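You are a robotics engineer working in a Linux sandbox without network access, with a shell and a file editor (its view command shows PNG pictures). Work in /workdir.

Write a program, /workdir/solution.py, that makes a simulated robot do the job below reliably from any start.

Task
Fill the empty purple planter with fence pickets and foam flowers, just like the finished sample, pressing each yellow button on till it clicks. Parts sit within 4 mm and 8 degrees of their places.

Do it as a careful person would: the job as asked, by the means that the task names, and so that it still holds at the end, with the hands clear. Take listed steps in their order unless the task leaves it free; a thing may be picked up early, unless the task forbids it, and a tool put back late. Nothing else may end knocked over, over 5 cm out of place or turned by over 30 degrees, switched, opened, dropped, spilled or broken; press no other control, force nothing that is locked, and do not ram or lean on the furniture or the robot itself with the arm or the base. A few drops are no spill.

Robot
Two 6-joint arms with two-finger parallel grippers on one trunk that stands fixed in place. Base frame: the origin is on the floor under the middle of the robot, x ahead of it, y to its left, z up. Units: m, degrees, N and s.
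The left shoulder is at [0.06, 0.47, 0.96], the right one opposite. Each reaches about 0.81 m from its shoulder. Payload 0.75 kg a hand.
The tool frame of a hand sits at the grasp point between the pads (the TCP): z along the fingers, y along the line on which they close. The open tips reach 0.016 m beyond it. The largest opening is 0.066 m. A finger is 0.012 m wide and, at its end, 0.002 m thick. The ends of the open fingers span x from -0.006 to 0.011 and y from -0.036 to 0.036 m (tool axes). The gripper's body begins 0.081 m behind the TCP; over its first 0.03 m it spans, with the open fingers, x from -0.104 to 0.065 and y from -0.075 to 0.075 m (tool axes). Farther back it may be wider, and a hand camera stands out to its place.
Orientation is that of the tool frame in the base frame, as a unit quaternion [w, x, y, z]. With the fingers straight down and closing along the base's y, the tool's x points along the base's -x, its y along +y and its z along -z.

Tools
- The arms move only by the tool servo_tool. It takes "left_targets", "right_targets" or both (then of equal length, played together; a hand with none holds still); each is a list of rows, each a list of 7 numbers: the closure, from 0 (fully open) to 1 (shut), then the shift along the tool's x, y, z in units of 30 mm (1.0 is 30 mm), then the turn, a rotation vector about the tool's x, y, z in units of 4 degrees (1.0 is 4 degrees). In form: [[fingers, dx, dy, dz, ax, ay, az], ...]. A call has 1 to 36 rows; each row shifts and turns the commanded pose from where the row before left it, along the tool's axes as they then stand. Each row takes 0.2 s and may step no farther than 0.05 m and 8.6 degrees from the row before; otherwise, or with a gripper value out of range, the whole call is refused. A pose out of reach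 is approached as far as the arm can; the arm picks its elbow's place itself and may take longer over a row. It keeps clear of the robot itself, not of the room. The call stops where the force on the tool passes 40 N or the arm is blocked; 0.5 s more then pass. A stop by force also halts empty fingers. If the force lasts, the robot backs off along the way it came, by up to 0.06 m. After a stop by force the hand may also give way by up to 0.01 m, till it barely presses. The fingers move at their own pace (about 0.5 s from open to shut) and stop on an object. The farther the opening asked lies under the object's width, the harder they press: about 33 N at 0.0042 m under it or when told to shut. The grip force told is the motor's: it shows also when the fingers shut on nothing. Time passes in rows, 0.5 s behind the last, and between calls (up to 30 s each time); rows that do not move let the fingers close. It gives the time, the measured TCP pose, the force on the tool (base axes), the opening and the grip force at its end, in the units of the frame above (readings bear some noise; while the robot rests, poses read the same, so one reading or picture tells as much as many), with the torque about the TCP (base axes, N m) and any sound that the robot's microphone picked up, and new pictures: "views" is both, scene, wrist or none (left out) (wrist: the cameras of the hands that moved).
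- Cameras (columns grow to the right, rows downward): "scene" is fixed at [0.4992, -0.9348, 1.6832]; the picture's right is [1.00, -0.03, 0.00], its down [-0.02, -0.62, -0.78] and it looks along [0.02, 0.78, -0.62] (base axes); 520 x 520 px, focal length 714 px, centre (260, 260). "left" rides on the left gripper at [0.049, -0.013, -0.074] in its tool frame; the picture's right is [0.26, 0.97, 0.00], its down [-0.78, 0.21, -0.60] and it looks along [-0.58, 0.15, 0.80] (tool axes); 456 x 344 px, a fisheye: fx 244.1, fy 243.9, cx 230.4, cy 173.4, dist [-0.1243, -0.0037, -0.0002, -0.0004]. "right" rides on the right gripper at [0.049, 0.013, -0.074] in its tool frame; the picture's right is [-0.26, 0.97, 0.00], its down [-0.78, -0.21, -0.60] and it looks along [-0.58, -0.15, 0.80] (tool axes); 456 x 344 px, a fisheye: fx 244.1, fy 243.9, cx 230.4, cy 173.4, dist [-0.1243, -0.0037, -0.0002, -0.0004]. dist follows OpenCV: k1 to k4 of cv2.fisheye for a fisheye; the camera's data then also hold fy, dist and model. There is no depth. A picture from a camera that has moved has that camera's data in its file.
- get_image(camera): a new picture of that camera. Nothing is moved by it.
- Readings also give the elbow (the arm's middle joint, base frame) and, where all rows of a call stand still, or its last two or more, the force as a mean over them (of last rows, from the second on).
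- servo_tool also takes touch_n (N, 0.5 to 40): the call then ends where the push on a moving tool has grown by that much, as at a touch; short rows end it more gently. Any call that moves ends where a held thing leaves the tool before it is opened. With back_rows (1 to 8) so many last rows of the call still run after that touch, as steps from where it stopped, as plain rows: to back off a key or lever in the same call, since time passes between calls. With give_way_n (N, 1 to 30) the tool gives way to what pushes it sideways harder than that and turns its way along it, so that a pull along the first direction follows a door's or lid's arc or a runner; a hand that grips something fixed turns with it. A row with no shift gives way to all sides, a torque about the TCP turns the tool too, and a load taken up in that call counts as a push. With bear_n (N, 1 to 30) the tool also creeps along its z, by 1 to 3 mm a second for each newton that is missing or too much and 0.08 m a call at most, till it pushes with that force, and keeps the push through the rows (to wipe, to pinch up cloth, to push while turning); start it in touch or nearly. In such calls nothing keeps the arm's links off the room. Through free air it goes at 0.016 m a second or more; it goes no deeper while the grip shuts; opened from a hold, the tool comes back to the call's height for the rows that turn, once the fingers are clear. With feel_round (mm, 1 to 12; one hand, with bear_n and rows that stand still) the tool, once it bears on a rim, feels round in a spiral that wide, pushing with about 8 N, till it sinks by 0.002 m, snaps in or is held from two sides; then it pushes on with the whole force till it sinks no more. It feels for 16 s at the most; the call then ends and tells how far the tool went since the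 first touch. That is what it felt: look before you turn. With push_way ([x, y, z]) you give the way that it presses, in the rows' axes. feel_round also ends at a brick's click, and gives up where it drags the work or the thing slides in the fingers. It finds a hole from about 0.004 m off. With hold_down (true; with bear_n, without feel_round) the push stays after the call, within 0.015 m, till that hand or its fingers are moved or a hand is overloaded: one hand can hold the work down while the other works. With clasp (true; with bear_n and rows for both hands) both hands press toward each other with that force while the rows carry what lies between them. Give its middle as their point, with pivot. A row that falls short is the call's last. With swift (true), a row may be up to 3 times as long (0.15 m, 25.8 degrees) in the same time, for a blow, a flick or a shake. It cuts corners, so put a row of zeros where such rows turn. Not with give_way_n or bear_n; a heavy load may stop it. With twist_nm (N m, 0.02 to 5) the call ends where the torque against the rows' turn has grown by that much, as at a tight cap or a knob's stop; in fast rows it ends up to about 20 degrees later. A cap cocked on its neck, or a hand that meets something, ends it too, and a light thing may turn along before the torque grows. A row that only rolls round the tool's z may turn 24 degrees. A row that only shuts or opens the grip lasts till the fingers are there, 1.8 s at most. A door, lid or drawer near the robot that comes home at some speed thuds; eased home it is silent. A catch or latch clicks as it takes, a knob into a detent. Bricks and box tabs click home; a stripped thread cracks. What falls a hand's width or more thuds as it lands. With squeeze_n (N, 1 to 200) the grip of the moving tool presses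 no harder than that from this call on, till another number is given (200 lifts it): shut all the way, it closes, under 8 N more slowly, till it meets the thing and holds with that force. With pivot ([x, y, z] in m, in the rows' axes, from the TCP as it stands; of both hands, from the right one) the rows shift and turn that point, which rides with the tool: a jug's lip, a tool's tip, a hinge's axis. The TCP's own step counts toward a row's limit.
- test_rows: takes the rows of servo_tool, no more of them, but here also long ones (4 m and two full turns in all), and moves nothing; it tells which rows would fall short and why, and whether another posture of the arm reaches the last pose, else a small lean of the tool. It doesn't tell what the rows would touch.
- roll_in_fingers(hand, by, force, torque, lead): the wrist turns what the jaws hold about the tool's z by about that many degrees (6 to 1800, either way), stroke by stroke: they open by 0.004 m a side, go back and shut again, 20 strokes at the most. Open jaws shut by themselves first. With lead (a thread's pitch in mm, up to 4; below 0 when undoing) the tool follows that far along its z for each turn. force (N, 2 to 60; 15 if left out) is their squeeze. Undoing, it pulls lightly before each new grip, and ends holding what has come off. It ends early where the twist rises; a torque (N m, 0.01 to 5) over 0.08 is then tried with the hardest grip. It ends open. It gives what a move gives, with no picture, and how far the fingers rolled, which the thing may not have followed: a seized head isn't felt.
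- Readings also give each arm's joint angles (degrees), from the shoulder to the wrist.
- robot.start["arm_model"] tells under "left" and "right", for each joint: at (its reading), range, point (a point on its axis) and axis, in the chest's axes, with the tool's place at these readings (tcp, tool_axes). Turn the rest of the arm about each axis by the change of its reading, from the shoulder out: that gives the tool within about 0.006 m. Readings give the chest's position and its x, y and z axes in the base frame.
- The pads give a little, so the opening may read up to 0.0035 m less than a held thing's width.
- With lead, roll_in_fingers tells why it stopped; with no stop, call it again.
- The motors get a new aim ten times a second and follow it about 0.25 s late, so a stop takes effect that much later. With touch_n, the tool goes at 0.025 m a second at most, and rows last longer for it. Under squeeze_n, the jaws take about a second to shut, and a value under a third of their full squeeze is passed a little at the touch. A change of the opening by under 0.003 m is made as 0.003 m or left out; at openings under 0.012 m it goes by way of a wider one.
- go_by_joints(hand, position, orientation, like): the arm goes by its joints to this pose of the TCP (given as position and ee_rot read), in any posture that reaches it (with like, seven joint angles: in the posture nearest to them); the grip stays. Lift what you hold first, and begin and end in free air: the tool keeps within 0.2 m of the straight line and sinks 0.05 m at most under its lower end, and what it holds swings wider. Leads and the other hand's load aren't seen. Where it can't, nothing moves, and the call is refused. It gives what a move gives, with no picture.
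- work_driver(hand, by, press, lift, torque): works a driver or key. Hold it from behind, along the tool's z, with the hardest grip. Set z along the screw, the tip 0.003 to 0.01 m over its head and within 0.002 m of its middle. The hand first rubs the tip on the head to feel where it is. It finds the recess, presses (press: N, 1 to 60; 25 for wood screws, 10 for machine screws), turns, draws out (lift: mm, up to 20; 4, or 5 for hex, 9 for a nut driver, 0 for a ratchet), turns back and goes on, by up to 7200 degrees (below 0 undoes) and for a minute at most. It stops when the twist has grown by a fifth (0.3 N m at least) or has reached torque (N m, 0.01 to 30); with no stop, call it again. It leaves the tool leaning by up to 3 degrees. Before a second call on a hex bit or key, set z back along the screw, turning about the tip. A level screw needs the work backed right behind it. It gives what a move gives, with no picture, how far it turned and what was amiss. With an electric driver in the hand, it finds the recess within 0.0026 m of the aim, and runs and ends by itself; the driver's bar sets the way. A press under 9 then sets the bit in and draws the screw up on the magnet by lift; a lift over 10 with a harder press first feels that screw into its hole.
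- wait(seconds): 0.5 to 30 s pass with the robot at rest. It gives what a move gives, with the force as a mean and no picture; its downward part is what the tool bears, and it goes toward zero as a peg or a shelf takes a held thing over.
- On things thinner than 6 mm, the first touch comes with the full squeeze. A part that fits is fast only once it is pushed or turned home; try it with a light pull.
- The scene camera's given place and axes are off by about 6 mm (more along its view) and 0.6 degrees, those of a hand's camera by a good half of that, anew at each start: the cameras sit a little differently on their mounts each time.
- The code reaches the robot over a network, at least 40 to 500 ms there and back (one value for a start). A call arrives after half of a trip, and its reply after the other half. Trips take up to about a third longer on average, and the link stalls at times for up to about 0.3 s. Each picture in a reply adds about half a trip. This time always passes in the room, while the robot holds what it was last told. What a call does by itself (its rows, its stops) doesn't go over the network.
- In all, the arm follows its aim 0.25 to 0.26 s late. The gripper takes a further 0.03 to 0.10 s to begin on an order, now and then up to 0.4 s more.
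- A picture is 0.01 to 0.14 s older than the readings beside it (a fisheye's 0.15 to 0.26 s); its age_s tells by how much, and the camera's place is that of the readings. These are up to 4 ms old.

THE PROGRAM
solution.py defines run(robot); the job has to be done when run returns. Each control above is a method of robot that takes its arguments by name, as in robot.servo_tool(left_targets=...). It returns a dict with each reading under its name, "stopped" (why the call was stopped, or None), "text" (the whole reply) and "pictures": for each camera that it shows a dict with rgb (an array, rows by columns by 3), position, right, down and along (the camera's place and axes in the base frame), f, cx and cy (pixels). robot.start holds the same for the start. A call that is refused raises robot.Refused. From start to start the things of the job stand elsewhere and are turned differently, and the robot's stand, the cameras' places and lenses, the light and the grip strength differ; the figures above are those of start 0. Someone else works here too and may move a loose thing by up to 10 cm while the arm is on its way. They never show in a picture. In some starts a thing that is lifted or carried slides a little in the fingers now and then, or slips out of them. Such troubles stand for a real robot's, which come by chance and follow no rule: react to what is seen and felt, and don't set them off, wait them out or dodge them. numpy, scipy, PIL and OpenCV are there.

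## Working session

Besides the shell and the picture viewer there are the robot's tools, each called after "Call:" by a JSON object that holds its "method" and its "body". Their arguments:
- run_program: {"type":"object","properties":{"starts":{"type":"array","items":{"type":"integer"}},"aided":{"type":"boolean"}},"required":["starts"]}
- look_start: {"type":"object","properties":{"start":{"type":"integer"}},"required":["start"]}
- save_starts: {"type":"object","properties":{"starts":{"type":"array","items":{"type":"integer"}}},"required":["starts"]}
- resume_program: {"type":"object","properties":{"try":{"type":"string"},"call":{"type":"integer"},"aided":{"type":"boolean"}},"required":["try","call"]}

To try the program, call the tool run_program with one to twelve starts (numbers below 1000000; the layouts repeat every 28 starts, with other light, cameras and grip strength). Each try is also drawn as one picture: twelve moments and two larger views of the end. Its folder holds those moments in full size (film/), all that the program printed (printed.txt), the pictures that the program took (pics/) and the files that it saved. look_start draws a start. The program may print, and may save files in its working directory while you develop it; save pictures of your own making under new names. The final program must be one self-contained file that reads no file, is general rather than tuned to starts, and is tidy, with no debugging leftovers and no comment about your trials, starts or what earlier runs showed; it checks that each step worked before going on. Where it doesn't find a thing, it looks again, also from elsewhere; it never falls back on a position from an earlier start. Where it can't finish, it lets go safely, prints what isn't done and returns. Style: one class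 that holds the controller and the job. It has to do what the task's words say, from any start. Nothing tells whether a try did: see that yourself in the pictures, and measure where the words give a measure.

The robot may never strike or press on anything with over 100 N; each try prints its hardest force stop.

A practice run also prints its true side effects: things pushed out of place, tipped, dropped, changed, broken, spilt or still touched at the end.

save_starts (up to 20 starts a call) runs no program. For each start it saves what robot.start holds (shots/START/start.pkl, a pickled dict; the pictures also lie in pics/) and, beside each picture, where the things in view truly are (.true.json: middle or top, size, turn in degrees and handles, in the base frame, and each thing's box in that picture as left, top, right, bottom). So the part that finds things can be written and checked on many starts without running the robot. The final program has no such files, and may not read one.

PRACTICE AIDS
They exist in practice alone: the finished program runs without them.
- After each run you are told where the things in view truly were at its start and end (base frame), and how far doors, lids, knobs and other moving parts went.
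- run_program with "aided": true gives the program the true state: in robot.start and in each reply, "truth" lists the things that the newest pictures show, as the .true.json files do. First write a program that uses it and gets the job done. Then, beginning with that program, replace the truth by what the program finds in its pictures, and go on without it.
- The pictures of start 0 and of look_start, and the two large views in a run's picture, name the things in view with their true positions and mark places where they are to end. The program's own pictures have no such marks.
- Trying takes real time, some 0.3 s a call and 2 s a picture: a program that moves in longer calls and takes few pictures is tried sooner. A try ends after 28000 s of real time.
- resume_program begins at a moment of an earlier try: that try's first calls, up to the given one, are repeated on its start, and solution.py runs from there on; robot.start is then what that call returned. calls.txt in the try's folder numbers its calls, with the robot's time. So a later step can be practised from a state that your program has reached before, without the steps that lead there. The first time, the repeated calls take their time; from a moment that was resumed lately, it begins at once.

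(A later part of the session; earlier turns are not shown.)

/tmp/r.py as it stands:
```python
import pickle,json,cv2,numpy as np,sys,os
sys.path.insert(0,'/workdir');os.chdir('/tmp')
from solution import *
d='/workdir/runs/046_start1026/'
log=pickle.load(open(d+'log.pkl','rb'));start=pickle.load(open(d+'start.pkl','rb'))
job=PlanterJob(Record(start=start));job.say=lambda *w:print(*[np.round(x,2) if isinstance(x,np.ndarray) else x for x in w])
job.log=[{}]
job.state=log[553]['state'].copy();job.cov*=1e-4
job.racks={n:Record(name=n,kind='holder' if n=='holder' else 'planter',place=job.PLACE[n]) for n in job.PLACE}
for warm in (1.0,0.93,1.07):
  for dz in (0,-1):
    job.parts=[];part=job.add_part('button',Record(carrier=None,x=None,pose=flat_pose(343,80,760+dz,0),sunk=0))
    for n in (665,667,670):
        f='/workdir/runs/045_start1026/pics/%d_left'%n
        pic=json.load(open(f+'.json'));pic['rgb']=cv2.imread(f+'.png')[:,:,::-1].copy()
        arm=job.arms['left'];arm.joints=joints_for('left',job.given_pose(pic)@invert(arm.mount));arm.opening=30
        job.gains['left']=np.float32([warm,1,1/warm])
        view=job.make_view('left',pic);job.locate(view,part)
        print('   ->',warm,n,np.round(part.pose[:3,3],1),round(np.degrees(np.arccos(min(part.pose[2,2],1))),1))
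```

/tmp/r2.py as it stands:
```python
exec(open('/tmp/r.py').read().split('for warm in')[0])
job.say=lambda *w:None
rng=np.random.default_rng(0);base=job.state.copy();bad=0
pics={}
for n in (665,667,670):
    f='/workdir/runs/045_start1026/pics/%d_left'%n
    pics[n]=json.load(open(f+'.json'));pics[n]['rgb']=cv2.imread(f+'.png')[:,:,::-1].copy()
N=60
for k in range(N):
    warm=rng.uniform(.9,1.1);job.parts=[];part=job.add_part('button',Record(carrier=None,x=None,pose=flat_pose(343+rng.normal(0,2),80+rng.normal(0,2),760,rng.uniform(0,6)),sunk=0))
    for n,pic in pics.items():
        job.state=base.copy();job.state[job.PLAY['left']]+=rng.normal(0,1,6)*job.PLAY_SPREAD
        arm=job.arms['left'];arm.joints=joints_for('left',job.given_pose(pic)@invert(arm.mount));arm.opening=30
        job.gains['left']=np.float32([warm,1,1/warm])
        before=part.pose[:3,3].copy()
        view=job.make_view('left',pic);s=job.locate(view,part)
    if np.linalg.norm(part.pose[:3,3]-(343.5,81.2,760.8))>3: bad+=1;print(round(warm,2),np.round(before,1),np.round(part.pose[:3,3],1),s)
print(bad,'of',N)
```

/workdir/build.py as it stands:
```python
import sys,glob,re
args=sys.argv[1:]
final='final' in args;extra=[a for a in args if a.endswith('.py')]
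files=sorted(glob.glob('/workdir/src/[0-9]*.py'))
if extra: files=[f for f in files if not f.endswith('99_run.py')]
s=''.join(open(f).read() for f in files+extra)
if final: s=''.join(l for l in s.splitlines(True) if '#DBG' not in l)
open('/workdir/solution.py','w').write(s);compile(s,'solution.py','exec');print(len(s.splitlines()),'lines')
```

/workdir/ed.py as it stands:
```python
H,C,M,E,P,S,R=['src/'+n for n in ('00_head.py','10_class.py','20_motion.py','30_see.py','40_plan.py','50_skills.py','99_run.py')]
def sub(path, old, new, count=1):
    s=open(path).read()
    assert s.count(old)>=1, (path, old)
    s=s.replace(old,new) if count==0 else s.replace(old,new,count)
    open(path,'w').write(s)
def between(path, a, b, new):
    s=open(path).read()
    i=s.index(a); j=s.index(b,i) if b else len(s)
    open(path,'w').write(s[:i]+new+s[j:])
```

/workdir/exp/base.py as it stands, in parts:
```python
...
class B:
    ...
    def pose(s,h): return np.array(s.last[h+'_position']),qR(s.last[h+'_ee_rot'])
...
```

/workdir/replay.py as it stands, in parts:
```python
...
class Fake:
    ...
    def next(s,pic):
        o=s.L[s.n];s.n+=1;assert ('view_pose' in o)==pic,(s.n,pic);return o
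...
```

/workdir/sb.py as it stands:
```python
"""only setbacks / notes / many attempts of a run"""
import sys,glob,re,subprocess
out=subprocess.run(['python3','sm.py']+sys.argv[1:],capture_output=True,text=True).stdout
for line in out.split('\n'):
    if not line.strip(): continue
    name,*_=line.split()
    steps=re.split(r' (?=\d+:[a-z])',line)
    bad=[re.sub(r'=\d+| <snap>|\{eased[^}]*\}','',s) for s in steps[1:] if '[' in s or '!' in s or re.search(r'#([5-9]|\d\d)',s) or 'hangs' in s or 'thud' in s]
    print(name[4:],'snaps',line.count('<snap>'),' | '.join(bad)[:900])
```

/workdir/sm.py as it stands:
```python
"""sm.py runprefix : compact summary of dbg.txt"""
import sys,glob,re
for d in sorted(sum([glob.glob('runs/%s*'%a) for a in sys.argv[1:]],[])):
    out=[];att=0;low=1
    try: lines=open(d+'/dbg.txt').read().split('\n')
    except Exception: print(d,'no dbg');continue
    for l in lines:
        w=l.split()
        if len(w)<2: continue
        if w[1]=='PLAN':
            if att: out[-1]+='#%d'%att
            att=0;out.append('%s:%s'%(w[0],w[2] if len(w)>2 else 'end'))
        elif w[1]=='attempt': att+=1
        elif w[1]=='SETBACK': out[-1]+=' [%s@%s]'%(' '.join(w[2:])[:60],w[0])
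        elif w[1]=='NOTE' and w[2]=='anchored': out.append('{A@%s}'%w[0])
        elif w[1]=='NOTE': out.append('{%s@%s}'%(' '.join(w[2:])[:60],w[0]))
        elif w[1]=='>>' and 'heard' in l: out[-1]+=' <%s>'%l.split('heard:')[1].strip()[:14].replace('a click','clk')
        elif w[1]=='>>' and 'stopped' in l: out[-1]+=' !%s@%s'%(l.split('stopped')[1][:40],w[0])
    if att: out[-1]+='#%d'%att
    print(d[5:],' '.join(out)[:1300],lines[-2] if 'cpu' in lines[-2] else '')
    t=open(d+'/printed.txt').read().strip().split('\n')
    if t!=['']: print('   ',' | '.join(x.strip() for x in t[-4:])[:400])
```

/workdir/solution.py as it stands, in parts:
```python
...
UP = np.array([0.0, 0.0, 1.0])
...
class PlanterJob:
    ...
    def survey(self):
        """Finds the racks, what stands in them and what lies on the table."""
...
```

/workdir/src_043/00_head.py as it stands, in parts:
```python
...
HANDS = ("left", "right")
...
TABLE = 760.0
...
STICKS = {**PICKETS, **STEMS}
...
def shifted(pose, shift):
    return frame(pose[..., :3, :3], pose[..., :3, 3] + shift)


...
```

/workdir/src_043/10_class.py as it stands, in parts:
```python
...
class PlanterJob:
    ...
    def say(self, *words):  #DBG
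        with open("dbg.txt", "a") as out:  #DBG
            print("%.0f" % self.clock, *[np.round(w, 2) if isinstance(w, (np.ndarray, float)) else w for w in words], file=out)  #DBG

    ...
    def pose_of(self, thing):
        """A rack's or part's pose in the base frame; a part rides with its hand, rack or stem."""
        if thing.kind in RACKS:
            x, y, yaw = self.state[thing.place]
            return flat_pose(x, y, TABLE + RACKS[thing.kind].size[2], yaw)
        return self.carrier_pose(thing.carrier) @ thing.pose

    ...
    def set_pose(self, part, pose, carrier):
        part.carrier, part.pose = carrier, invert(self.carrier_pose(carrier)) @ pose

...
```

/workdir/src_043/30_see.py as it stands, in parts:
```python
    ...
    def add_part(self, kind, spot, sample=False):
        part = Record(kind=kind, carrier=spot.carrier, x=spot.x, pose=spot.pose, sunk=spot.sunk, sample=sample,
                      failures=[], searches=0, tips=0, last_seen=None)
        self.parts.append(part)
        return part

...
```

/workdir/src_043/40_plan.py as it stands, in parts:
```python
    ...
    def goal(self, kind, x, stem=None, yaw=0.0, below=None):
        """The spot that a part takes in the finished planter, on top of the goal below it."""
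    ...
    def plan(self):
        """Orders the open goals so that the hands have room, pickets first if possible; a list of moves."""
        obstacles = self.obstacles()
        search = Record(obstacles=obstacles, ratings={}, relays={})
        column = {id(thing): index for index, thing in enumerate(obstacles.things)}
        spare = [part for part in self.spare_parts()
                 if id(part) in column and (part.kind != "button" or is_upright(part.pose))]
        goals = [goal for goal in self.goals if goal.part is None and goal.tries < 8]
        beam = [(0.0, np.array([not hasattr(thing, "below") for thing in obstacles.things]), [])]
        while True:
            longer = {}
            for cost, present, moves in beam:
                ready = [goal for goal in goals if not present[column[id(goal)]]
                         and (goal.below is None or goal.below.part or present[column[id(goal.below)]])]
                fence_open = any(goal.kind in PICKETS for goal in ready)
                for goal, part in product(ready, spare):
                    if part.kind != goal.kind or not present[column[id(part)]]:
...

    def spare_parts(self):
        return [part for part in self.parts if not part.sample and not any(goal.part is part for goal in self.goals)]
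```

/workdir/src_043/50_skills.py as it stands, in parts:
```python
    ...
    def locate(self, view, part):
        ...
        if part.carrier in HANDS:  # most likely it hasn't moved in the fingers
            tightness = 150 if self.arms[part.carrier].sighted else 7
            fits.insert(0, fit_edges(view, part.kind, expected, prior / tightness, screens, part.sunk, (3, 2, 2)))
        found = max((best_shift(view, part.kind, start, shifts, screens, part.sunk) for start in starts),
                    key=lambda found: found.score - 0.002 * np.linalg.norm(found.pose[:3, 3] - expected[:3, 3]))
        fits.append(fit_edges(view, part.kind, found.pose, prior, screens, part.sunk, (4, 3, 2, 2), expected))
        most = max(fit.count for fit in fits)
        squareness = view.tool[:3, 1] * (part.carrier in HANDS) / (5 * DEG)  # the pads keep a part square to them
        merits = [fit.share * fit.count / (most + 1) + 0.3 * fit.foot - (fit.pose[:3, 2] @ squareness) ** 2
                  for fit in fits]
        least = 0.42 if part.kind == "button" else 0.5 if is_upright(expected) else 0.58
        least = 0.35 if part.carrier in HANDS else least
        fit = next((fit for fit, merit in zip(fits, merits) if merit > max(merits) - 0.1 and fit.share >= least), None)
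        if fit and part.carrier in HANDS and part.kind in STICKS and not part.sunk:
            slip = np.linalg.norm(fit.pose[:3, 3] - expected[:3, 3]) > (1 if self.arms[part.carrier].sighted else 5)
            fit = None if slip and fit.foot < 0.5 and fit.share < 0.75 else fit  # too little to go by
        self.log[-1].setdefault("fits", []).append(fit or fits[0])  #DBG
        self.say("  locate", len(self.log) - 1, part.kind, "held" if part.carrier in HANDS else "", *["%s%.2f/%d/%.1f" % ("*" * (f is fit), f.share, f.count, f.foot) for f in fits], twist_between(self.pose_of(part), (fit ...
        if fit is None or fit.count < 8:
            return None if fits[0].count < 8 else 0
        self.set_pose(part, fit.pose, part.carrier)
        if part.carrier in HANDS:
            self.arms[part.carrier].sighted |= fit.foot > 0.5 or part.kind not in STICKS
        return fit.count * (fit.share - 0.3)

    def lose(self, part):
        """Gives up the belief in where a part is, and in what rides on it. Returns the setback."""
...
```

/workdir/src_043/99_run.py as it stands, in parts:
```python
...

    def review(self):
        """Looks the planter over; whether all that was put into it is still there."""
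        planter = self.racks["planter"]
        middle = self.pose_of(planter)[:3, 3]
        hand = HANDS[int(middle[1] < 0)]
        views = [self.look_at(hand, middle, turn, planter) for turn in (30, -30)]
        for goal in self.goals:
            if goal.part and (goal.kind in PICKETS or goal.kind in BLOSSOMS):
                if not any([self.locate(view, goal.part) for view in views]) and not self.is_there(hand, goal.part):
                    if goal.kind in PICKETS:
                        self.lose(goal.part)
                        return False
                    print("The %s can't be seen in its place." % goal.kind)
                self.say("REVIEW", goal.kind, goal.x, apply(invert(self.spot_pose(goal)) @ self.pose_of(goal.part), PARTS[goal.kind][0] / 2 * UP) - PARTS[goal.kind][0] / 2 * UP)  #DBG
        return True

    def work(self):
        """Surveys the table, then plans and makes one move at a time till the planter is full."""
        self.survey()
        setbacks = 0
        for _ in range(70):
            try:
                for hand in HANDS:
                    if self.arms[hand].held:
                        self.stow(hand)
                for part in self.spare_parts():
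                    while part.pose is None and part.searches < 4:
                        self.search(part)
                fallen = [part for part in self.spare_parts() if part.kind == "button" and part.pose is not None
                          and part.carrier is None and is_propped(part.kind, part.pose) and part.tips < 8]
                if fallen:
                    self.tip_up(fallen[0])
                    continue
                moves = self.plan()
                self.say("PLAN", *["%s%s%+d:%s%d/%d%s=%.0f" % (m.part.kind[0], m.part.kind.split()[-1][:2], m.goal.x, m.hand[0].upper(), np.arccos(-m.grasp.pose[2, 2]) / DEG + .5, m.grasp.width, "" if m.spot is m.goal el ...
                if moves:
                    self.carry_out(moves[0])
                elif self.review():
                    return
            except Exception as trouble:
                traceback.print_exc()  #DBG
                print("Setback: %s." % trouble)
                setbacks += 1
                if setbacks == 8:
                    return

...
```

```bash
cd /workdir && cat > /tmp/e.py <<'EOF'
from ed import *
sub(S, """        merits = [fit.share * fit.count / (most + 1) + 0.3 * fit.foot - (fit.pose[:3, 2] @ squareness) ** 2
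                  for fit in fits]
""", """        level = (part.carrier is None and part.kind not in STICKS) / 6  # and the table keeps it at its height
        merits = [fit.share * fit.count / (most + 1) + 0.3 * fit.foot - (fit.pose[:3, 2] @ squareness) ** 2
                  - (level * (fit.pose - expected)[2, 3]) ** 2 for fit in fits]
""")
sub(E, "failures=[], searches=0, tips=0, last_seen=None)", "failures=[], searches=0, tips=0, doubts=0, last_seen=None)")
sub(P, """        goals = [goal for goal in self.goals if goal.part is None and goal.tries < 8]
""", """        goals = self.open_goals()
""")
sub(P, """    def spare_parts(self):
""", """    def open_goals(self):
        return [goal for goal in self.goals if goal.part is None and goal.tries < 8]

    def spare_parts(self):
""")
sub(R, """    def review(self):
""", """    def reconsider(self):
        \"\"\"Has a part that is wanted, yet seems out of reach, looked for afresh. False if there is none.\"\"\"
        wanted = {goal.kind for goal in self.open_goals() if goal.below is None or goal.below.part}
        for part in self.spare_parts():
            if part.kind in wanted and part.pose is not None and part.doubts < 3:
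                self.say("NOTE reconsider", part.kind, self.pose_of(part)[:3, 3])  #DBG
                part.doubts += 1
                self.lose(part)
                return True
        return False

    def review(self):
""")
sub(R, """                elif self.review():
""", """                elif not self.reconsider() and self.review():
""")
EOF
PYTHONPATH=.:$PYTHONPATH python3 /tmp/e.py; python3 build.py; sed -i 's/^N=60/N=240/' /tmp/r2.py; python3 /tmp/r2.py | cut -c1-150; cat drop_button_hook.txt | head -40
```

```text
2364 lines
1.05 [348.3  87.5 757.4] [351.9  92.3 755.6] 8.1
0.95 [343.3  80.  762.4] [344.   82.8 763.5] 4.6
0.91 [343.   81.5 761.2] [346.2  86.1 760.4] 5.0
1.05 [347.5  87.8 758.1] [350.7  92.  755.6] 8.8
1.03 [347.   84.1 760. ] [348.6  88.4 759.2] 4.6
5 of 240
421:            if part.kind == "button" and not hasattr(goal, "dropped"):  #DBG HOOK
422:                goal.dropped = True  #DBG HOOK
423:                self.glide(hand, shifted(self.tool(hand), np.r_[np.random.uniform(-14, 14, 2), 0]))  #DBG HOOK
424:                self.say("NOTE DROP")  #DBG HOOK
425:                self.grip(hand, 26)  #DBG HOOK
426:                raise self.lose(part)  #DBG HOOK
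```

```bash
cd /workdir && cat > /tmp/e.py <<'EOF'
from ed import *
sub(S, """        self.set_pose(part, fit.pose, part.carrier)
        if part.carrier in HANDS:
""", """        if part.kind == "button" and part.carrier is None:  # half in the shade it may seem farther than the table
            ray = fit.pose[:3, 3] - view.pose[:3, 3]
            fit.pose = shifted(fit.pose, ray / ray[2] * max(TABLE - 0.5 - fit.pose[2, 3], 0))
        self.set_pose(part, fit.pose, part.carrier)
        if part.carrier in HANDS:
""")
EOF
PYTHONPATH=.:$PYTHONPATH python3 /tmp/e.py; python3 build.py; python3 /tmp/r2.py | cut -c1-150
```

```text
2367 lines
1.08 [344.9  84.6 759.5] [344.9  84.6 759.5] 0
0.95 [343.3  80.  762.4] [344.   82.8 763.5] 4.6
0.91 [343.   81.5 761.2] [346.2  86.1 760.4] 5.0
1.03 [347.   84.1 760. ] [348.3  88.  759.5] 4.6
4 of 240
```

```bash
cd /workdir && cp src/99_run.py /tmp/99_run.keep && cat > /tmp/e.py <<'EOF'
from ed import *
sub(R, """        self.survey()
""", """        self.survey()
        for kind, drop in (("button", 6), ("orange blossom", 6), ("short picket", 150)):  #DBG HOOK
            part = next(part for part in self.spare_parts() if part.kind == kind)  #DBG HOOK
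            part.pose = shifted(part.pose, -drop * UP)  #DBG HOOK
""")
EOF
PYTHONPATH=.:$PYTHONPATH python3 /tmp/e.py; python3 build.py; cp /tmp/99_run.keep src/99_run.py; grep -c HOOK solution.py src/99_run.py
```

```text
2370 lines
solution.py:3
src/99_run.py:0
```

Call:
{"method": "run_program", "body": {"starts": [298,299], "aided": true}}

```text
start 298: the program ran to its end; ended at 975 s after 672 calls; force stops 0; side effects: none; picture: runs/047_start298/film.png
truly, at the start (base frame, m): doll planter middle [0.374, 0.153, 0.778], turned -178.0 degrees; short fence picket middle [0.482, -0.055, 0.816], turned -79.0 degrees; tall fence picket middle [0.489, -0.099, 0.828], turned -79.0 degrees; tall fence picket middle [0.464, 0.033, 0.828], turned -79.0 degrees; short fence picket middle [0.473, -0.011, 0.816], turned -79.0 degrees; medium flower stem middle [0.439, -0.04, 0.81], turned -79.0 degrees; foam blossom middle [0.333, -0.013, 0.764], turned 15.0 degrees; tall flower stem middle [0.45, -0.094, 0.823], turned -79.0 degrees; foam blossom middle [0.34, 0.245, 0.764], turned -109.0 degrees; short flower stem middle [0.429, 0.014, 0.799], turned -79.0 degrees; foam blossom middle [0.35, 0.339, 0.764], turned -77.0 degrees; flower button middle [0.273, 0.275, 0.766], turned 51.0 degrees; flower button middle [0.343, 0.08, 0.766], turned 157.0 degrees; flower button middle [0.271, 0.051, 0.766], turned -61.0 degrees; stick holder middle [0.461, -0.036, 0.771], turned -79.0 degrees; glue gun trigger middle [0.594, 0.037, 0.775], slid to -0.0 (shut 0.0, open 0.01)
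truly, at the end (base frame, m): doll planter middle [0.374, 0.153, 0.778], turned -178.0 degrees; short fence picket middle [0.308, 0.128, 0.822], turned 2.0 degrees; tall fence picket middle [0.352, 0.128, 0.834], turned 2.0 degrees; tall fence picket middle [0.398, 0.128, 0.834], turned -178.0 degrees; short fence picket middle [0.442, 0.131, 0.822], turned 2.0 degrees; medium flower stem middle [0.428, 0.168, 0.82], turned -47.0 degrees; foam blossom middle [0.427, 0.17, 0.856], turned 63.0 degrees; tall flower stem middle [0.373, 0.165, 0.832], turned -13.0 degrees; foam blossom middle [0.373, 0.166, 0.881], turned -58.0 degrees; short flower stem middle [0.319, 0.163, 0.808], turned -89.0 degrees; foam blossom middle [0.319, 0.163, 0.834], turned -59.0 degrees; flower button middle [0.319, 0.163, 0.844], turned 9.0 degrees; flower button middle [0.373, 0.165, 0.891], turned 38.0 degrees; flower button middle [0.427, 0.171, 0.866], turned -63.0 degrees; sample planter middle [0.408, 0.494, 0.829], turned -72.0 degrees; foam strip middle [0.575, 0.51, 0.761], turned -87.0 degrees
truly, parts that move: glue gun trigger slides from 0 (shut) to 10 (open) mm: -0 at the start, -0 to -0 on the way, -0 at the end; punch lever turns from 0 (shut) to 20 (open) degrees: -0 at the start, -0 to -0 on the way, -0 at the end; right desk drawer slides from 0 (shut) to 320 (open) mm: 0 at the start, 0 to 0 on the way, 0 at the end; punch catch drawer slides from 0 (shut) to 62 (open) mm: 0 at the start, 0 to 0 on the way, 0 at the end; glue gun switch slides from 0 (shut) to 9 (open) mm: 0 at the start, 0 to 0 on the way, 0 at the end

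start 299: the program ran to its end; ended at 842 s after 605 calls; force stops 0; side effects: none; picture: runs/047_start299/film.png
truly, at the start (base frame, m): doll planter middle [0.471, -0.027, 0.778], turned -96.0 degrees; short fence picket middle [0.443, -0.266, 0.816], turned -93.0 degrees; tall fence picket middle [0.44, -0.311, 0.828], turned -93.0 degrees; tall fence picket middle [0.447, -0.176, 0.828], turned -93.0 degrees; short fence picket middle [0.446, -0.221, 0.816], turned -93.0 degrees; medium flower stem middle [0.406, -0.241, 0.81], turned -93.0 degrees; foam blossom middle [0.266, 0.045, 0.764], turned -155.0 degrees; tall flower stem middle [0.403, -0.296, 0.823], turned -93.0 degrees; foam blossom middle [0.335, -0.012, 0.764], turned -10.0 degrees; short flower stem middle [0.408, -0.186, 0.799], turned -93.0 degrees; foam blossom middle [0.353, 0.095, 0.764], turned -133.0 degrees; flower button middle [0.443, 0.171, 0.766], turned 61.0 degrees; flower button middle [0.325, -0.176, 0.766], turned -106.0 degrees; flower button middle [0.285, -0.149, 0.766], turned 65.0 degrees; glue dish middle [0.57, 0.005, 0.771], turned -90.0 degrees; stick holder middle [0.428, -0.242, 0.771], turned -93.0 degrees
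truly, at the end (base frame, m): doll planter middle [0.471, -0.027, 0.778], turned -96.0 degrees; short fence picket middle [0.485, -0.096, 0.822], turned -96.0 degrees; tall fence picket middle [0.492, -0.052, 0.834], turned -96.0 degrees; tall fence picket middle [0.499, -0.008, 0.834], turned -96.0 degrees; short fence picket middle [0.444, -0.221, 0.816], turned -93.0 degrees; medium flower stem middle [0.465, 0.029, 0.819], turned -22.0 degrees; foam blossom middle [0.465, 0.03, 0.856], turned -31.0 degrees; tall flower stem middle [0.459, -0.025, 0.832], turned -52.0 degrees; foam blossom middle [0.458, -0.025, 0.881], turned -42.0 degrees; short flower stem middle [0.452, -0.08, 0.808], turned -80.0 degrees; foam blossom middle [0.451, -0.081, 0.834], turned -161.0 degrees; flower button middle [0.465, 0.029, 0.866], turned -51.0 degrees; flower button middle [0.459, -0.025, 0.891], turned -39.0 degrees; flower button middle [0.452, -0.081, 0.844], turned 103.0 degrees; sample planter middle [0.341, 0.285, 0.829], turned -83.0 degrees; foam strip middle [0.583, 0.42, 0.761], turned -95.0 degrees
truly, parts that move: glue gun trigger slides from 0 (shut) to 10 (open) mm: -0 at the start, -0 to -0 on the way, -0 at the end; punch lever turns from 0 (shut) to 20 (open) degrees: -0 at the start, -0 to -0 on the way, -0 at the end; punch ram slides from 0 (shut) to 22 (open) mm: 22 at the start, 22 to 22 on the way, 22 at the end; punch catch drawer slides from 0 (shut) to 62 (open) mm: 0 at the start, 0 to 0 on the way, 0 at the end; right desk drawer slides from 0 (shut) to 320 (open) mm: 0 at the start, 0 to 0 on the way, 0 at the end; glue gun switch slides from 0 (shut) to 9 (open) mm: 0 at the start, 0 to 0 on the way, 0 at the end
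Not done: the short picket at -67 mm along the planter.
```

```bash
cd /workdir; ls; python3 sb.py 047 | tail -40; grep -nE "NOTE|FOUND|PLAN" runs/047_start299/dbg.txt | tail -50
```

```text
an1.py
an10.py
an11.py
an12.py
an13.py
an14.py
an15.py
an16.py
an17.py
an18.py
an19.py
an2.py
an20.py
an21.py
an22.py
an23.py
an27.py
an28.py
an29.py
an3.py
an30.py
an31.py
an4.py
an5.py
an6.py
an7.py
an8.py
an9.py
b1.pkl
b1.py
b2.py
b3.py
b4.py
b5.pkl
b5.py
b5r.pkl
b6.py
b7.py
b8.py
build.py
button_hook.py
c1.pkl
c1.py
c2.py
dev.py
dr.py
drop_button_hook.txt
drop_hook.py
ed.py
ends.py
ev.py
exp
f1.pkl
f1.py
f2.py
f3.py
final_043.py
fn.py
h1.pkl
h1.py
h2.py
k1.py
k2.py
lg.sh
lib.py
lint.py
lj.py
on_plane.txt
pics
pics.py
replay.py
runs
s1.py
s2.py
s3.py
sb.py
shots
show.py
sm.py
solution.py
src
src_021
src_027
src_028
src_030
src_032
src_033
src_037
src_039
src_042
src_043
src_ctx4
src_ctx6a
start0
t1.py
t2.py
t3.py
t4.py
t5.py
t6.py
tr.py
util.py
v
y1.pkl
y1.py
y2.py
y3.py
y4.py
zoom.py
start298 snaps 3 615:end {reconsider short picket [479.36 -5.99 616.02]@615} | 637:spi-67:R56/20#5 | 761:end {reconsider orange blossom [338. 248. 754.]@761} | 840:end {reconsider button [344. 84. 754.]@840} {attitude 0 [0.9 0.74 0.9 ]@884}
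start299 snaps 3 593:end {reconsider short picket [ 440.72 -226.77 616.02]@593} | 611:end {reconsider short picket [ 439.76 -226.56 765.55]@611} | 639:end {reconsider short picket [ 439.65 -226.81 765.62]@639} | 667:end {reconsider orange blossom [328. -16. 754.]@667} | 742:end {reconsider button [ 314. -182. 754.]@742} {attitude 0 [1. 0.85 1. ]@787}
 snaps 0 
56:70 PLAN tpi-22:R36/20=13 mst-55:R25/4=11 pbl-55:L31/42=12 sst+55:R0/4=10 tst+0:R10/4=11 rbl+55:R18/42=11 bbu+55:R0/17=10 bbu-55:L18/17=12 tpi+22:R18/20=12 spi+67:R42/20=18
113:133 PLAN sst+55:R0/4=10 rbl+55:R18/42=11 bbu+55:R0/17=10 mst-55:R25/4=11 pbl-55:L31/42=12 tst+0:R18/4=11 tpi+22:R18/20=12 spi+67:R42/20=18 bbu-55:L18/17=12
166:179 PLAN mst-55:R25/4=11 pbl-55:L31/42=12 rbl+55:R18/42=11 bbu+55:R0/17=10 tst+0:R18/4=11 tpi+22:R18/20=12 spi+67:R42/20=18 bbu-55:L18/17=12
222:235 PLAN rbl+55:R18/42=11 bbu+55:R0/17=10 pbl-55:L31/42=12 tst+0:R18/4=11 tpi+22:R18/20=12 spi+67:R42/20=18 bbu-55:L25/17=12
261:276 PLAN bbu+55:R0/17=10 pbl-55:L31/42=12 tst+0:R18/4=11 tpi+22:R18/20=12 spi+67:R42/20=18 bbu-55:L25/17=12
305:322 PLAN pbl-55:L31/42=12 tst+0:R18/4=11 tpi+22:R18/20=12 spi+67:R42/20=18 bbu-55:L25/17=12
337:375 PLAN bbu-55:L25/17=12 tst+0:R18/4=11 tpi+22:R18/20=12 spi+67:R42/20=18
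379:423 PLAN tst+0:R18/4=11 tpi+22:R18/20=12 spi+67:R42/20=18
437:482 PLAN tpi+22:R18/20=12 spi+67:R42/20=18
485:527 PLAN spi+67:R42/20=18
553:593 PLAN
554:593 NOTE reconsider short picket [ 440.72 -226.77  616.02]
645:611 FOUND short picket [ 436.69 -227.35  815.45] 3.64 -22.5 89.33
646:611 PLAN
647:611 NOTE reconsider short picket [ 439.76 -226.56  765.55]
738:639 FOUND short picket [ 436.18 -227.1   815.5 ] 3.99 -22.5 92.55
739:639 PLAN
740:639 NOTE reconsider short picket [ 439.65 -226.81  765.62]
831:667 FOUND short picket [ 436.3  -227.81  815.54] 3.81 -22.5 89.64
832:667 PLAN
833:667 NOTE reconsider orange blossom [328. -16. 754.]
901:694 FOUND orange blossom [331.02 -18.68 768.01] 0.36 None 160.0
902:694 PLAN obl+0:R18/42=11
941:742 PLAN
942:742 NOTE reconsider button [ 314. -182.  754.]
1005:760 FOUND button [ 315.86 -178.91  765.98] 0.02 None 42.19
1010:787 NOTE attitude 0 [1.   0.85 1.  ]
1011:787 PLAN bbu+0:R10/17=11
1057:827 PLAN
```

```bash
cd /workdir; cat build.py; wc -l src/*; diff -r src_043 src
```

```text
import sys,glob,re
args=sys.argv[1:]
final='final' in args;extra=[a for a in args if a.endswith('.py')]
files=sorted(glob.glob('/workdir/src/[0-9]*.py'))
if extra: files=[f for f in files if not f.endswith('99_run.py')]
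s=''.join(open(f).read() for f in files+extra)
if final: s=''.join(l for l in s.splitlines(True) if '#DBG' not in l)
open('/workdir/solution.py','w').write(s);compile(s,'solution.py','exec');print(len(s.splitlines()),'lines')
   744 src/00_head.py
   269 src/10_class.py
   215 src/20_motion.py
   282 src/30_see.py
   192 src/40_plan.py
   566 src/50_skills.py
    99 src/99_run.py
  2367 total
diff -r src_043/30_see.py src/30_see.py
86c86
<                       failures=[], searches=0, tips=0, last_seen=None)
---
>                       failures=[], searches=0, tips=0, doubts=0, last_seen=None)
diff -r src_043/40_plan.py src/40_plan.py
163c163
<         goals = [goal for goal in self.goals if goal.part is None and goal.tries < 8]
---
>         goals = self.open_goals()
186a187,189
> 
>     def open_goals(self):
>         return [goal for goal in self.goals if goal.part is None and goal.tries < 8]
diff -r src_043/50_skills.py src/50_skills.py
63a64
>         level = (part.carrier is None and part.kind not in STICKS) / 6  # and the table keeps it at its height
65c66
<                   for fit in fits]
---
>                   - (level * (fit.pose - expected)[2, 3]) ** 2 for fit in fits]
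75a77,79
>         if part.kind == "button" and part.carrier is None:  # half in the shade it may seem farther than the table
>             ray = fit.pose[:3, 3] - view.pose[:3, 3]
>             fit.pose = shifted(fit.pose, ray / ray[2] * max(TABLE - 0.5 - fit.pose[2, 3], 0))
diff -r src_043/99_run.py src/99_run.py
15a16,26
>     def reconsider(self):
>         """Has a part that is wanted, yet seems out of reach, looked for afresh. False if there is none."""
>         wanted = {goal.kind for goal in self.open_goals() if goal.below is None or goal.below.part}
>         for part in self.spare_parts():
>             if part.kind in wanted and part.pose is not None and part.doubts < 3:
>                 self.say("NOTE reconsider", part.kind, self.pose_of(part)[:3, 3])  #DBG
>                 part.doubts += 1
>                 self.lose(part)
>                 return True
>         return False
> 
53c64
<                 elif self.review():
---
>                 elif not self.reconsider() and self.review():
```

```bash
cd /workdir; cat src/99_run.py; cat src/40_plan.py
```

```text
    # ------------------------------------------------------------ the job

    def carry_out(self, move):
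        """Makes one move, and notes a setback against its goal and its grasp."""
        try:
            self.pick(move)
            self.place(move.hand, move.spot)
        except Setback as setback:
            self.say("SETBACK", setback.args[0])  #DBG
            print("Setback: %s." % setback.args[0])
            move.goal.tries += 1
            if setback.args[1:] != (False,):
                move.part.failures.append(move.choice)

    def reconsider(self):
        """Has a part that is wanted, yet seems out of reach, looked for afresh. False if there is none."""
        wanted = {goal.kind for goal in self.open_goals() if goal.below is None or goal.below.part}
        for part in self.spare_parts():
            if part.kind in wanted and part.pose is not None and part.doubts < 3:
                self.say("NOTE reconsider", part.kind, self.pose_of(part)[:3, 3])  #DBG
                part.doubts += 1
                self.lose(part)
                return True
        return False

    def review(self):
        """Looks the planter over; whether all that was put into it is still there."""
        planter = self.racks["planter"]
        middle = self.pose_of(planter)[:3, 3]
        hand = HANDS[int(middle[1] < 0)]
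        views = [self.look_at(hand, middle, turn, planter) for turn in (30, -30)]
        for goal in self.goals:
            if goal.part and (goal.kind in PICKETS or goal.kind in BLOSSOMS):
                if not any([self.locate(view, goal.part) for view in views]) and not self.is_there(hand, goal.part):
                    if goal.kind in PICKETS:
                        self.lose(goal.part)
                        return False
                    print("The %s can't be seen in its place." % goal.kind)
                self.say("REVIEW", goal.kind, goal.x, apply(invert(self.spot_pose(goal)) @ self.pose_of(goal.part), PARTS[goal.kind][0] / 2 * UP) - PARTS[goal.kind][0] / 2 * UP)  #DBG
        return True

    def work(self):
        """Surveys the table, then plans and makes one move at a time till the planter is full."""
        self.survey()
        setbacks = 0
        for _ in range(70):
            try:
                for hand in HANDS:
                    if self.arms[hand].held:
                        self.stow(hand)
                for part in self.spare_parts():
                    while part.pose is None and part.searches < 4:
                        self.search(part)
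                fallen = [part for part in self.spare_parts() if part.kind == "button" and part.pose is not None
                          and part.carrier is None and is_propped(part.kind, part.pose) and part.tips < 8]
                if fallen:
                    self.tip_up(fallen[0])
                    continue
                moves = self.plan()
                self.say("PLAN", *["%s%s%+d:%s%d/%d%s=%.0f" % (m.part.kind[0], m.part.kind.split()[-1][:2], m.goal.x, m.hand[0].upper(), np.arccos(-m.grasp.pose[2, 2]) / DEG + .5, m.grasp.width, "" if m.spot is m.goal else ">" + (m.spot.carrier.name[0] + "%+d" % m.spot.x if m.spot.carrier else "T"), m.cost) for m in moves])  #DBG
                if moves:
                    self.carry_out(moves[0])
                elif not self.reconsider() and self.review():
                    return
            except Exception as trouble:
                traceback.print_exc()  #DBG
                print("Setback: %s." % trouble)
                setbacks += 1
                if setbacks == 8:
                    return

    def finish(self):
        """Lets go of whatever is still held, takes the hands clear and tells what isn't done."""
        for hand in sorted(HANDS, key=lambda hand: self.arms[hand].parked):
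            steps = [partial(self.set_free, hand)] if self.arms[hand].held else []
            for step in steps + [partial(self.travel, hand, PARKING[hand])]:
                try:
                    step()
                except (Setback, self.robot.Refused) as trouble:
                    print("The %s hand may not be clear: %s." % (hand, trouble.args[0]))
        if not self.goals:
            print("Not done: nothing was put into the planter.")
        for goal in self.goals:
            if goal.part is None:
                print("Not done: the %s at %+d mm along the planter." % (goal.kind, goal.x))


def run(robot):
    job = PlanterJob(robot)
    try:
        job.work()
    except Exception as trouble:
        traceback.print_exc()  #DBG
        print("The job was broken off: %s." % trouble)
    job.finish()
    job.say("cpu", time.process_time())  #DBG
    pickle.dump(job.log, open("log.pkl", "wb"))  #DBG
    pickle.dump(dict(robot.start), open("start.pkl", "wb"))  #DBG

    # ------------------------------------------------------------ planning

    @staticmethod
    def station(rack, x):
        """The spot that a stick takes in a rack's hole or slot."""
        shape = RACKS[rack.kind]
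        y, depth = (shape.hole_y, shape.hole_depth) if x in HOLE_X else (shape.slot_y, shape.slot_depth)
        return Record(carrier=rack, x=x, pose=frame(origin=(x, y, -depth)), sunk=depth)

    def goal(self, kind, x, stem=None, yaw=0.0, below=None):
        """The spot that a part takes in the finished planter, on top of the goal below it."""
        spot = self.station(self.racks["planter"], x)
        spot.kind, spot.below, spot.part, spot.tries = kind, below, None, 0
        if stem:
            height = PARTS[stem][0] - PIN + (PARTS[below.kind][0] if kind == "button" else 0)
            spot.pose, spot.sunk = spot.pose @ flat_pose(0, 0, height, yaw), 0
        return spot

    def spot_pose(self, spot):
        return self.carrier_pose(spot.carrier) @ spot.pose

    def relay_spots(self, kind):
        """Where a part could be set down for the other hand or for another grasp."""
        row = SLOT_X if kind in PICKETS else HOLE_X if kind in STEMS else ()
        spots = [self.station(self.racks[name], x) for name in ("holder", "planter") for x in row]
        yaws = np.arange(8) * np.pi / 4 if kind in STICKS else [0]
        patches = self.free_patches(24 if kind in STICKS else 38)
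        poses = [lying_pose(kind, x, y, yaw) for x, y in patches for yaw in yaws]
        return spots + [Record(carrier=None, x=None, pose=pose, sunk=0) for pose in poses
                        if self.clearance(bulk_of(kind, pose)[:, :3]).min() > 12]

    def is_free(self, spot):
        return spot.carrier is None or not any(part.carrier is spot.carrier and part.x == spot.x for part in self.parts)

    def clearance(self, points):
        """How far points near the table are from all known things and from the clutter around them."""
        margins = np.array([cv2.pointPolygonTest(self.area, point, True) for point in points[:, :2].tolist()]) + 25
        for rack in self.racks.values():
            margins = np.minimum(margins, gaps_to_rack(points, rack.kind, self.pose_of(rack)))
        for part in self.parts:
            if part.carrier is None and part.pose is not None:
                balls = bulk_of(part.kind, part.pose)
                gaps = np.linalg.norm(points[:, None] - balls[:, :3], axis=2) - balls[:, 3]
                margins = np.minimum(margins, gaps.min(1))
        return margins

    def free_patches(self, radius):
        """Points on the table, among the things of the job, with nothing known within that radius."""
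        points = grid(200, 400, 0, step=10) + (400, 50, TABLE)
        margins = self.clearance(points)
        patches = []
        for index in np.argsort(abs(points[:, 1]) + 0.5 * abs(points[:, 0] - 320) - np.minimum(margins, radius + 30)):
            if margins[index] > radius and all(np.linalg.norm(points[index, :2] - other) > 60 for other in patches):
                patches.append(points[index, :2])
        return patches[:7]

    def obstacles(self):
        """All parts where they are and all goals as if filled; each is a list of balls."""
        things = [part for part in self.parts if part.pose is not None and part.carrier not in HANDS]
        things += [goal for goal in self.goals if goal.part is None]
        return Record(things=things, balls=[bulk_of(thing.kind, self.spot_pose(thing)) for thing in things])

    def rate_spot(self, kind, spot, obstacles, grasps, placing, spare_reach=3):
        """What each hand, grasp and spin of the part cost at a spot, and their gaps to the obstacles."""
        pose = self.spot_pose(spot)
        tools = pose @ spins_of(kind)[None] @ np.array([option.pose for option in grasps])[:, None]
        cost = []
        for hand in HANDS:
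            outward = unit((pose[:3, 3] - SHOULDERS[hand]) * (1, 1, 0))
            upright, leaning = (np.maximum(*[posture_cost(joints_for(hand, shifted(tools, reach * outward + lift * UP)))
                                             for lift in (0, (spot.sunk or PIN) + 8)])
                                for reach in (spare_reach, spare_reach - 10))
            cost.append(np.minimum(upright, leaning + 14))
        cost = np.array(cost)
        if placing and spot.sunk:  # the hand's camera has to see the stick's foot
            feet = np.array([invert(option.pose)[:3, 3] for option in grasps])
            cost[:, feet[:, 0] - 49 > 0.06 * (feet[:, 2] + 74)] = np.inf
        which = np.nonzero(np.isfinite(cost).any(0))
        tools, openings = tools[which], np.array([option.opening for option in grasps])[which[0]]
        points = np.array([apply(tool, hand_points(opening)) for tool, opening in zip(tools, openings)])
        points = points.reshape(len(tools), len(hand_points(0)), 3)
        fixed = np.where(points[:, :4, 2].min(1) < TABLE - 2.5, -np.inf, points[:, 8:, 2].min(1) - TABLE)
        for rack in self.racks.values():
            fixed = np.minimum(fixed, gaps_to_rack(points, rack.kind, self.pose_of(rack)).min(1))
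        # The far side of the desk is cluttered and the robot's own frame is on the near side.
        ahead = np.where(points[..., 2] < SAFE_HEIGHT, points[..., 0], pose[0, 3])
        beyond = np.maximum(ahead.max(1) - max(490, pose[0, 3] + 25), 0) + 2 * np.maximum(215 - ahead.min(1), 0)
        cost[:, which[0], which[1]] += np.where(beyond < 100, 2 * (beyond / 25) ** 2, np.inf)
        gaps = np.full((len(tools), len(obstacles.things)), np.inf)
        for column, (thing, balls) in enumerate(zip(obstacles.things, obstacles.balls)):
            same_flower = spot.x is not None and self.rack_of(thing) is self.rack_of(spot) and thing.x == spot.x
            near = np.linalg.norm(balls[:, :2] - pose[:2, 3], axis=1).min() < 260
            if near and len(tools) and thing is not spot and not same_flower:
                distances = gaps_to_hand(apply(invert(tools), balls[:, :3]), openings[:, None])
                gaps[:, column] = np.min(distances - balls[:, 3], 1)
        # A fallen part is worth brushing past other parts.
        fallen = spot.carrier is None and getattr(spot, "last_seen", None) is not None
        return Record(cost=cost + np.array([option.cost for option in grasps])[:, None], which=which, gaps=gaps,
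                      fixed=fixed, leeway=5.0 * fallen)

    @staticmethod
    def spot_costs(rating, present, least_gap=-1.5):
        """The costs by hand, grasp and spin while those obstacles are present."""
        cost = rating.cost.copy()
        gaps = rating.gaps[:, present].min(1, initial=np.inf)
        blocked = np.minimum(gaps + rating.leeway, rating.fixed) < least_gap
        cost[:, rating.which[0], rating.which[1]] += np.where(blocked, np.inf, crowding(np.minimum(gaps, rating.fixed)))
        return cost

    def grasp_costs(self, kind, spot, grasps, least_gap=-1.5, spare_reach=3):
        """The costs by hand, grasp and spin at a spot, as things stand."""
        obstacles = self.obstacles()
        present = np.array([not hasattr(thing, "below") for thing in obstacles.things])
        return self.spot_costs(self.rate_spot(kind, spot, obstacles, grasps, False, spare_reach), present, least_gap)

    def route(self, part, goal, present, search):
        """The cheapest way to a goal, by way of relay spots if need be: its cost and its first move."""
        def costs(spot, placing):
            key = (id(spot), part.kind, placing and bool(spot.sunk))
            if key not in search.ratings:
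                search.ratings[key] = self.rate_spot(part.kind, spot, search.obstacles, grasps_of(part.kind), placing)
            return self.spot_costs(search.ratings[key], present)

        def taken(spot):
            sticks = [thing for thing, here in zip(search.obstacles.things, present) if here and thing.kind in STICKS]
            return spot.x is not None and any(stick.carrier is spot.carrier and stick.x == spot.x for stick in sticks)

        if part.kind in STICKS and taken(goal):
            return np.inf, None
        spots = [part, goal]
        for extra in ("stations", "table"):
            picks = np.array([costs(spot, False) for spot in spots])
            for side, option in part.failures:
                picks[:, side, option] += 3
            places = np.array([costs(spot, True) for spot in spots[1:]])
            moves = picks.min(3)[:, None] + places.min(3)[None]
            risks = [10 if spot.sunk or part.kind not in STICKS else 22 for spot in spots[1:]]
            legs = moves.min((2, 3)) + risks
            onward = np.r_[0, np.full(len(spots) - 2, np.inf)]
            for _ in range(3):
                onward = np.minimum(onward, (legs[1:] + onward).min(1))
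            first = np.argmin(legs[0] + onward)
            total = legs[0, first] + onward[first]
            if total < 24 + 26 * (len(spots) > 2) or len(spots) > 2 and extra == "table":
                break
            if part.kind not in search.relays:
                search.relays[part.kind] = self.relay_spots(part.kind)
            spots = spots[:2] + [spot for spot in search.relays[part.kind] if not taken(spot)]
        side, option = np.unravel_index(np.argmin(moves[0, first]), moves.shape[2:])
        turn = np.argmin(picks[0, side, option])
        return total, Record(part=part, goal=goal, spot=spots[1 + first], hand=HANDS[side], choice=(side, option),
                             cost=total,  #DBG
                             grasp=grasps_of(part.kind)[option], spin=spins_of(part.kind)[turn])

    def plan(self):
        """Orders the open goals so that the hands have room, pickets first if possible; a list of moves."""
        obstacles = self.obstacles()
        search = Record(obstacles=obstacles, ratings={}, relays={})
        column = {id(thing): index for index, thing in enumerate(obstacles.things)}
        spare = [part for part in self.spare_parts()
                 if id(part) in column and (part.kind != "button" or is_upright(part.pose))]
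        goals = self.open_goals()
        beam = [(0.0, np.array([not hasattr(thing, "below") for thing in obstacles.things]), [])]
        while True:
            longer = {}
            for cost, present, moves in beam:
                ready = [goal for goal in goals if not present[column[id(goal)]]
                         and (goal.below is None or goal.below.part or present[column[id(goal.below)]])]
                fence_open = any(goal.kind in PICKETS for goal in ready)
                for goal, part in product(ready, spare):
                    if part.kind != goal.kind or not present[column[id(part)]]:
                        continue
                    after = present.copy()
                    after[column[id(part)]] = False
                    step, move = self.route(part, goal, after, search)
                    after[column[id(goal)]] = True
                    total = cost + step + 4 * (fence_open and goal.kind not in PICKETS)
                    if total < longer.get(after.tobytes(), (np.inf,))[0]:
                        longer[after.tobytes()] = (total, after, moves + [move])
            if not longer:
                return min(beam, key=lambda entry: entry[0])[2]
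            # Keep the cheapest way to each set of filled goals.
            filled = [column[id(goal)] for goal in goals]
            best = {entry[1][filled].tobytes(): entry for entry in sorted(longer.values(), key=lambda entry: -entry[0])}
            beam = list(best.values())

    def open_goals(self):
        return [goal for goal in self.goals if goal.part is None and goal.tries < 8]

    def spare_parts(self):
        return [part for part in self.parts if not part.sample and not any(goal.part is part for goal in self.goals)]
```

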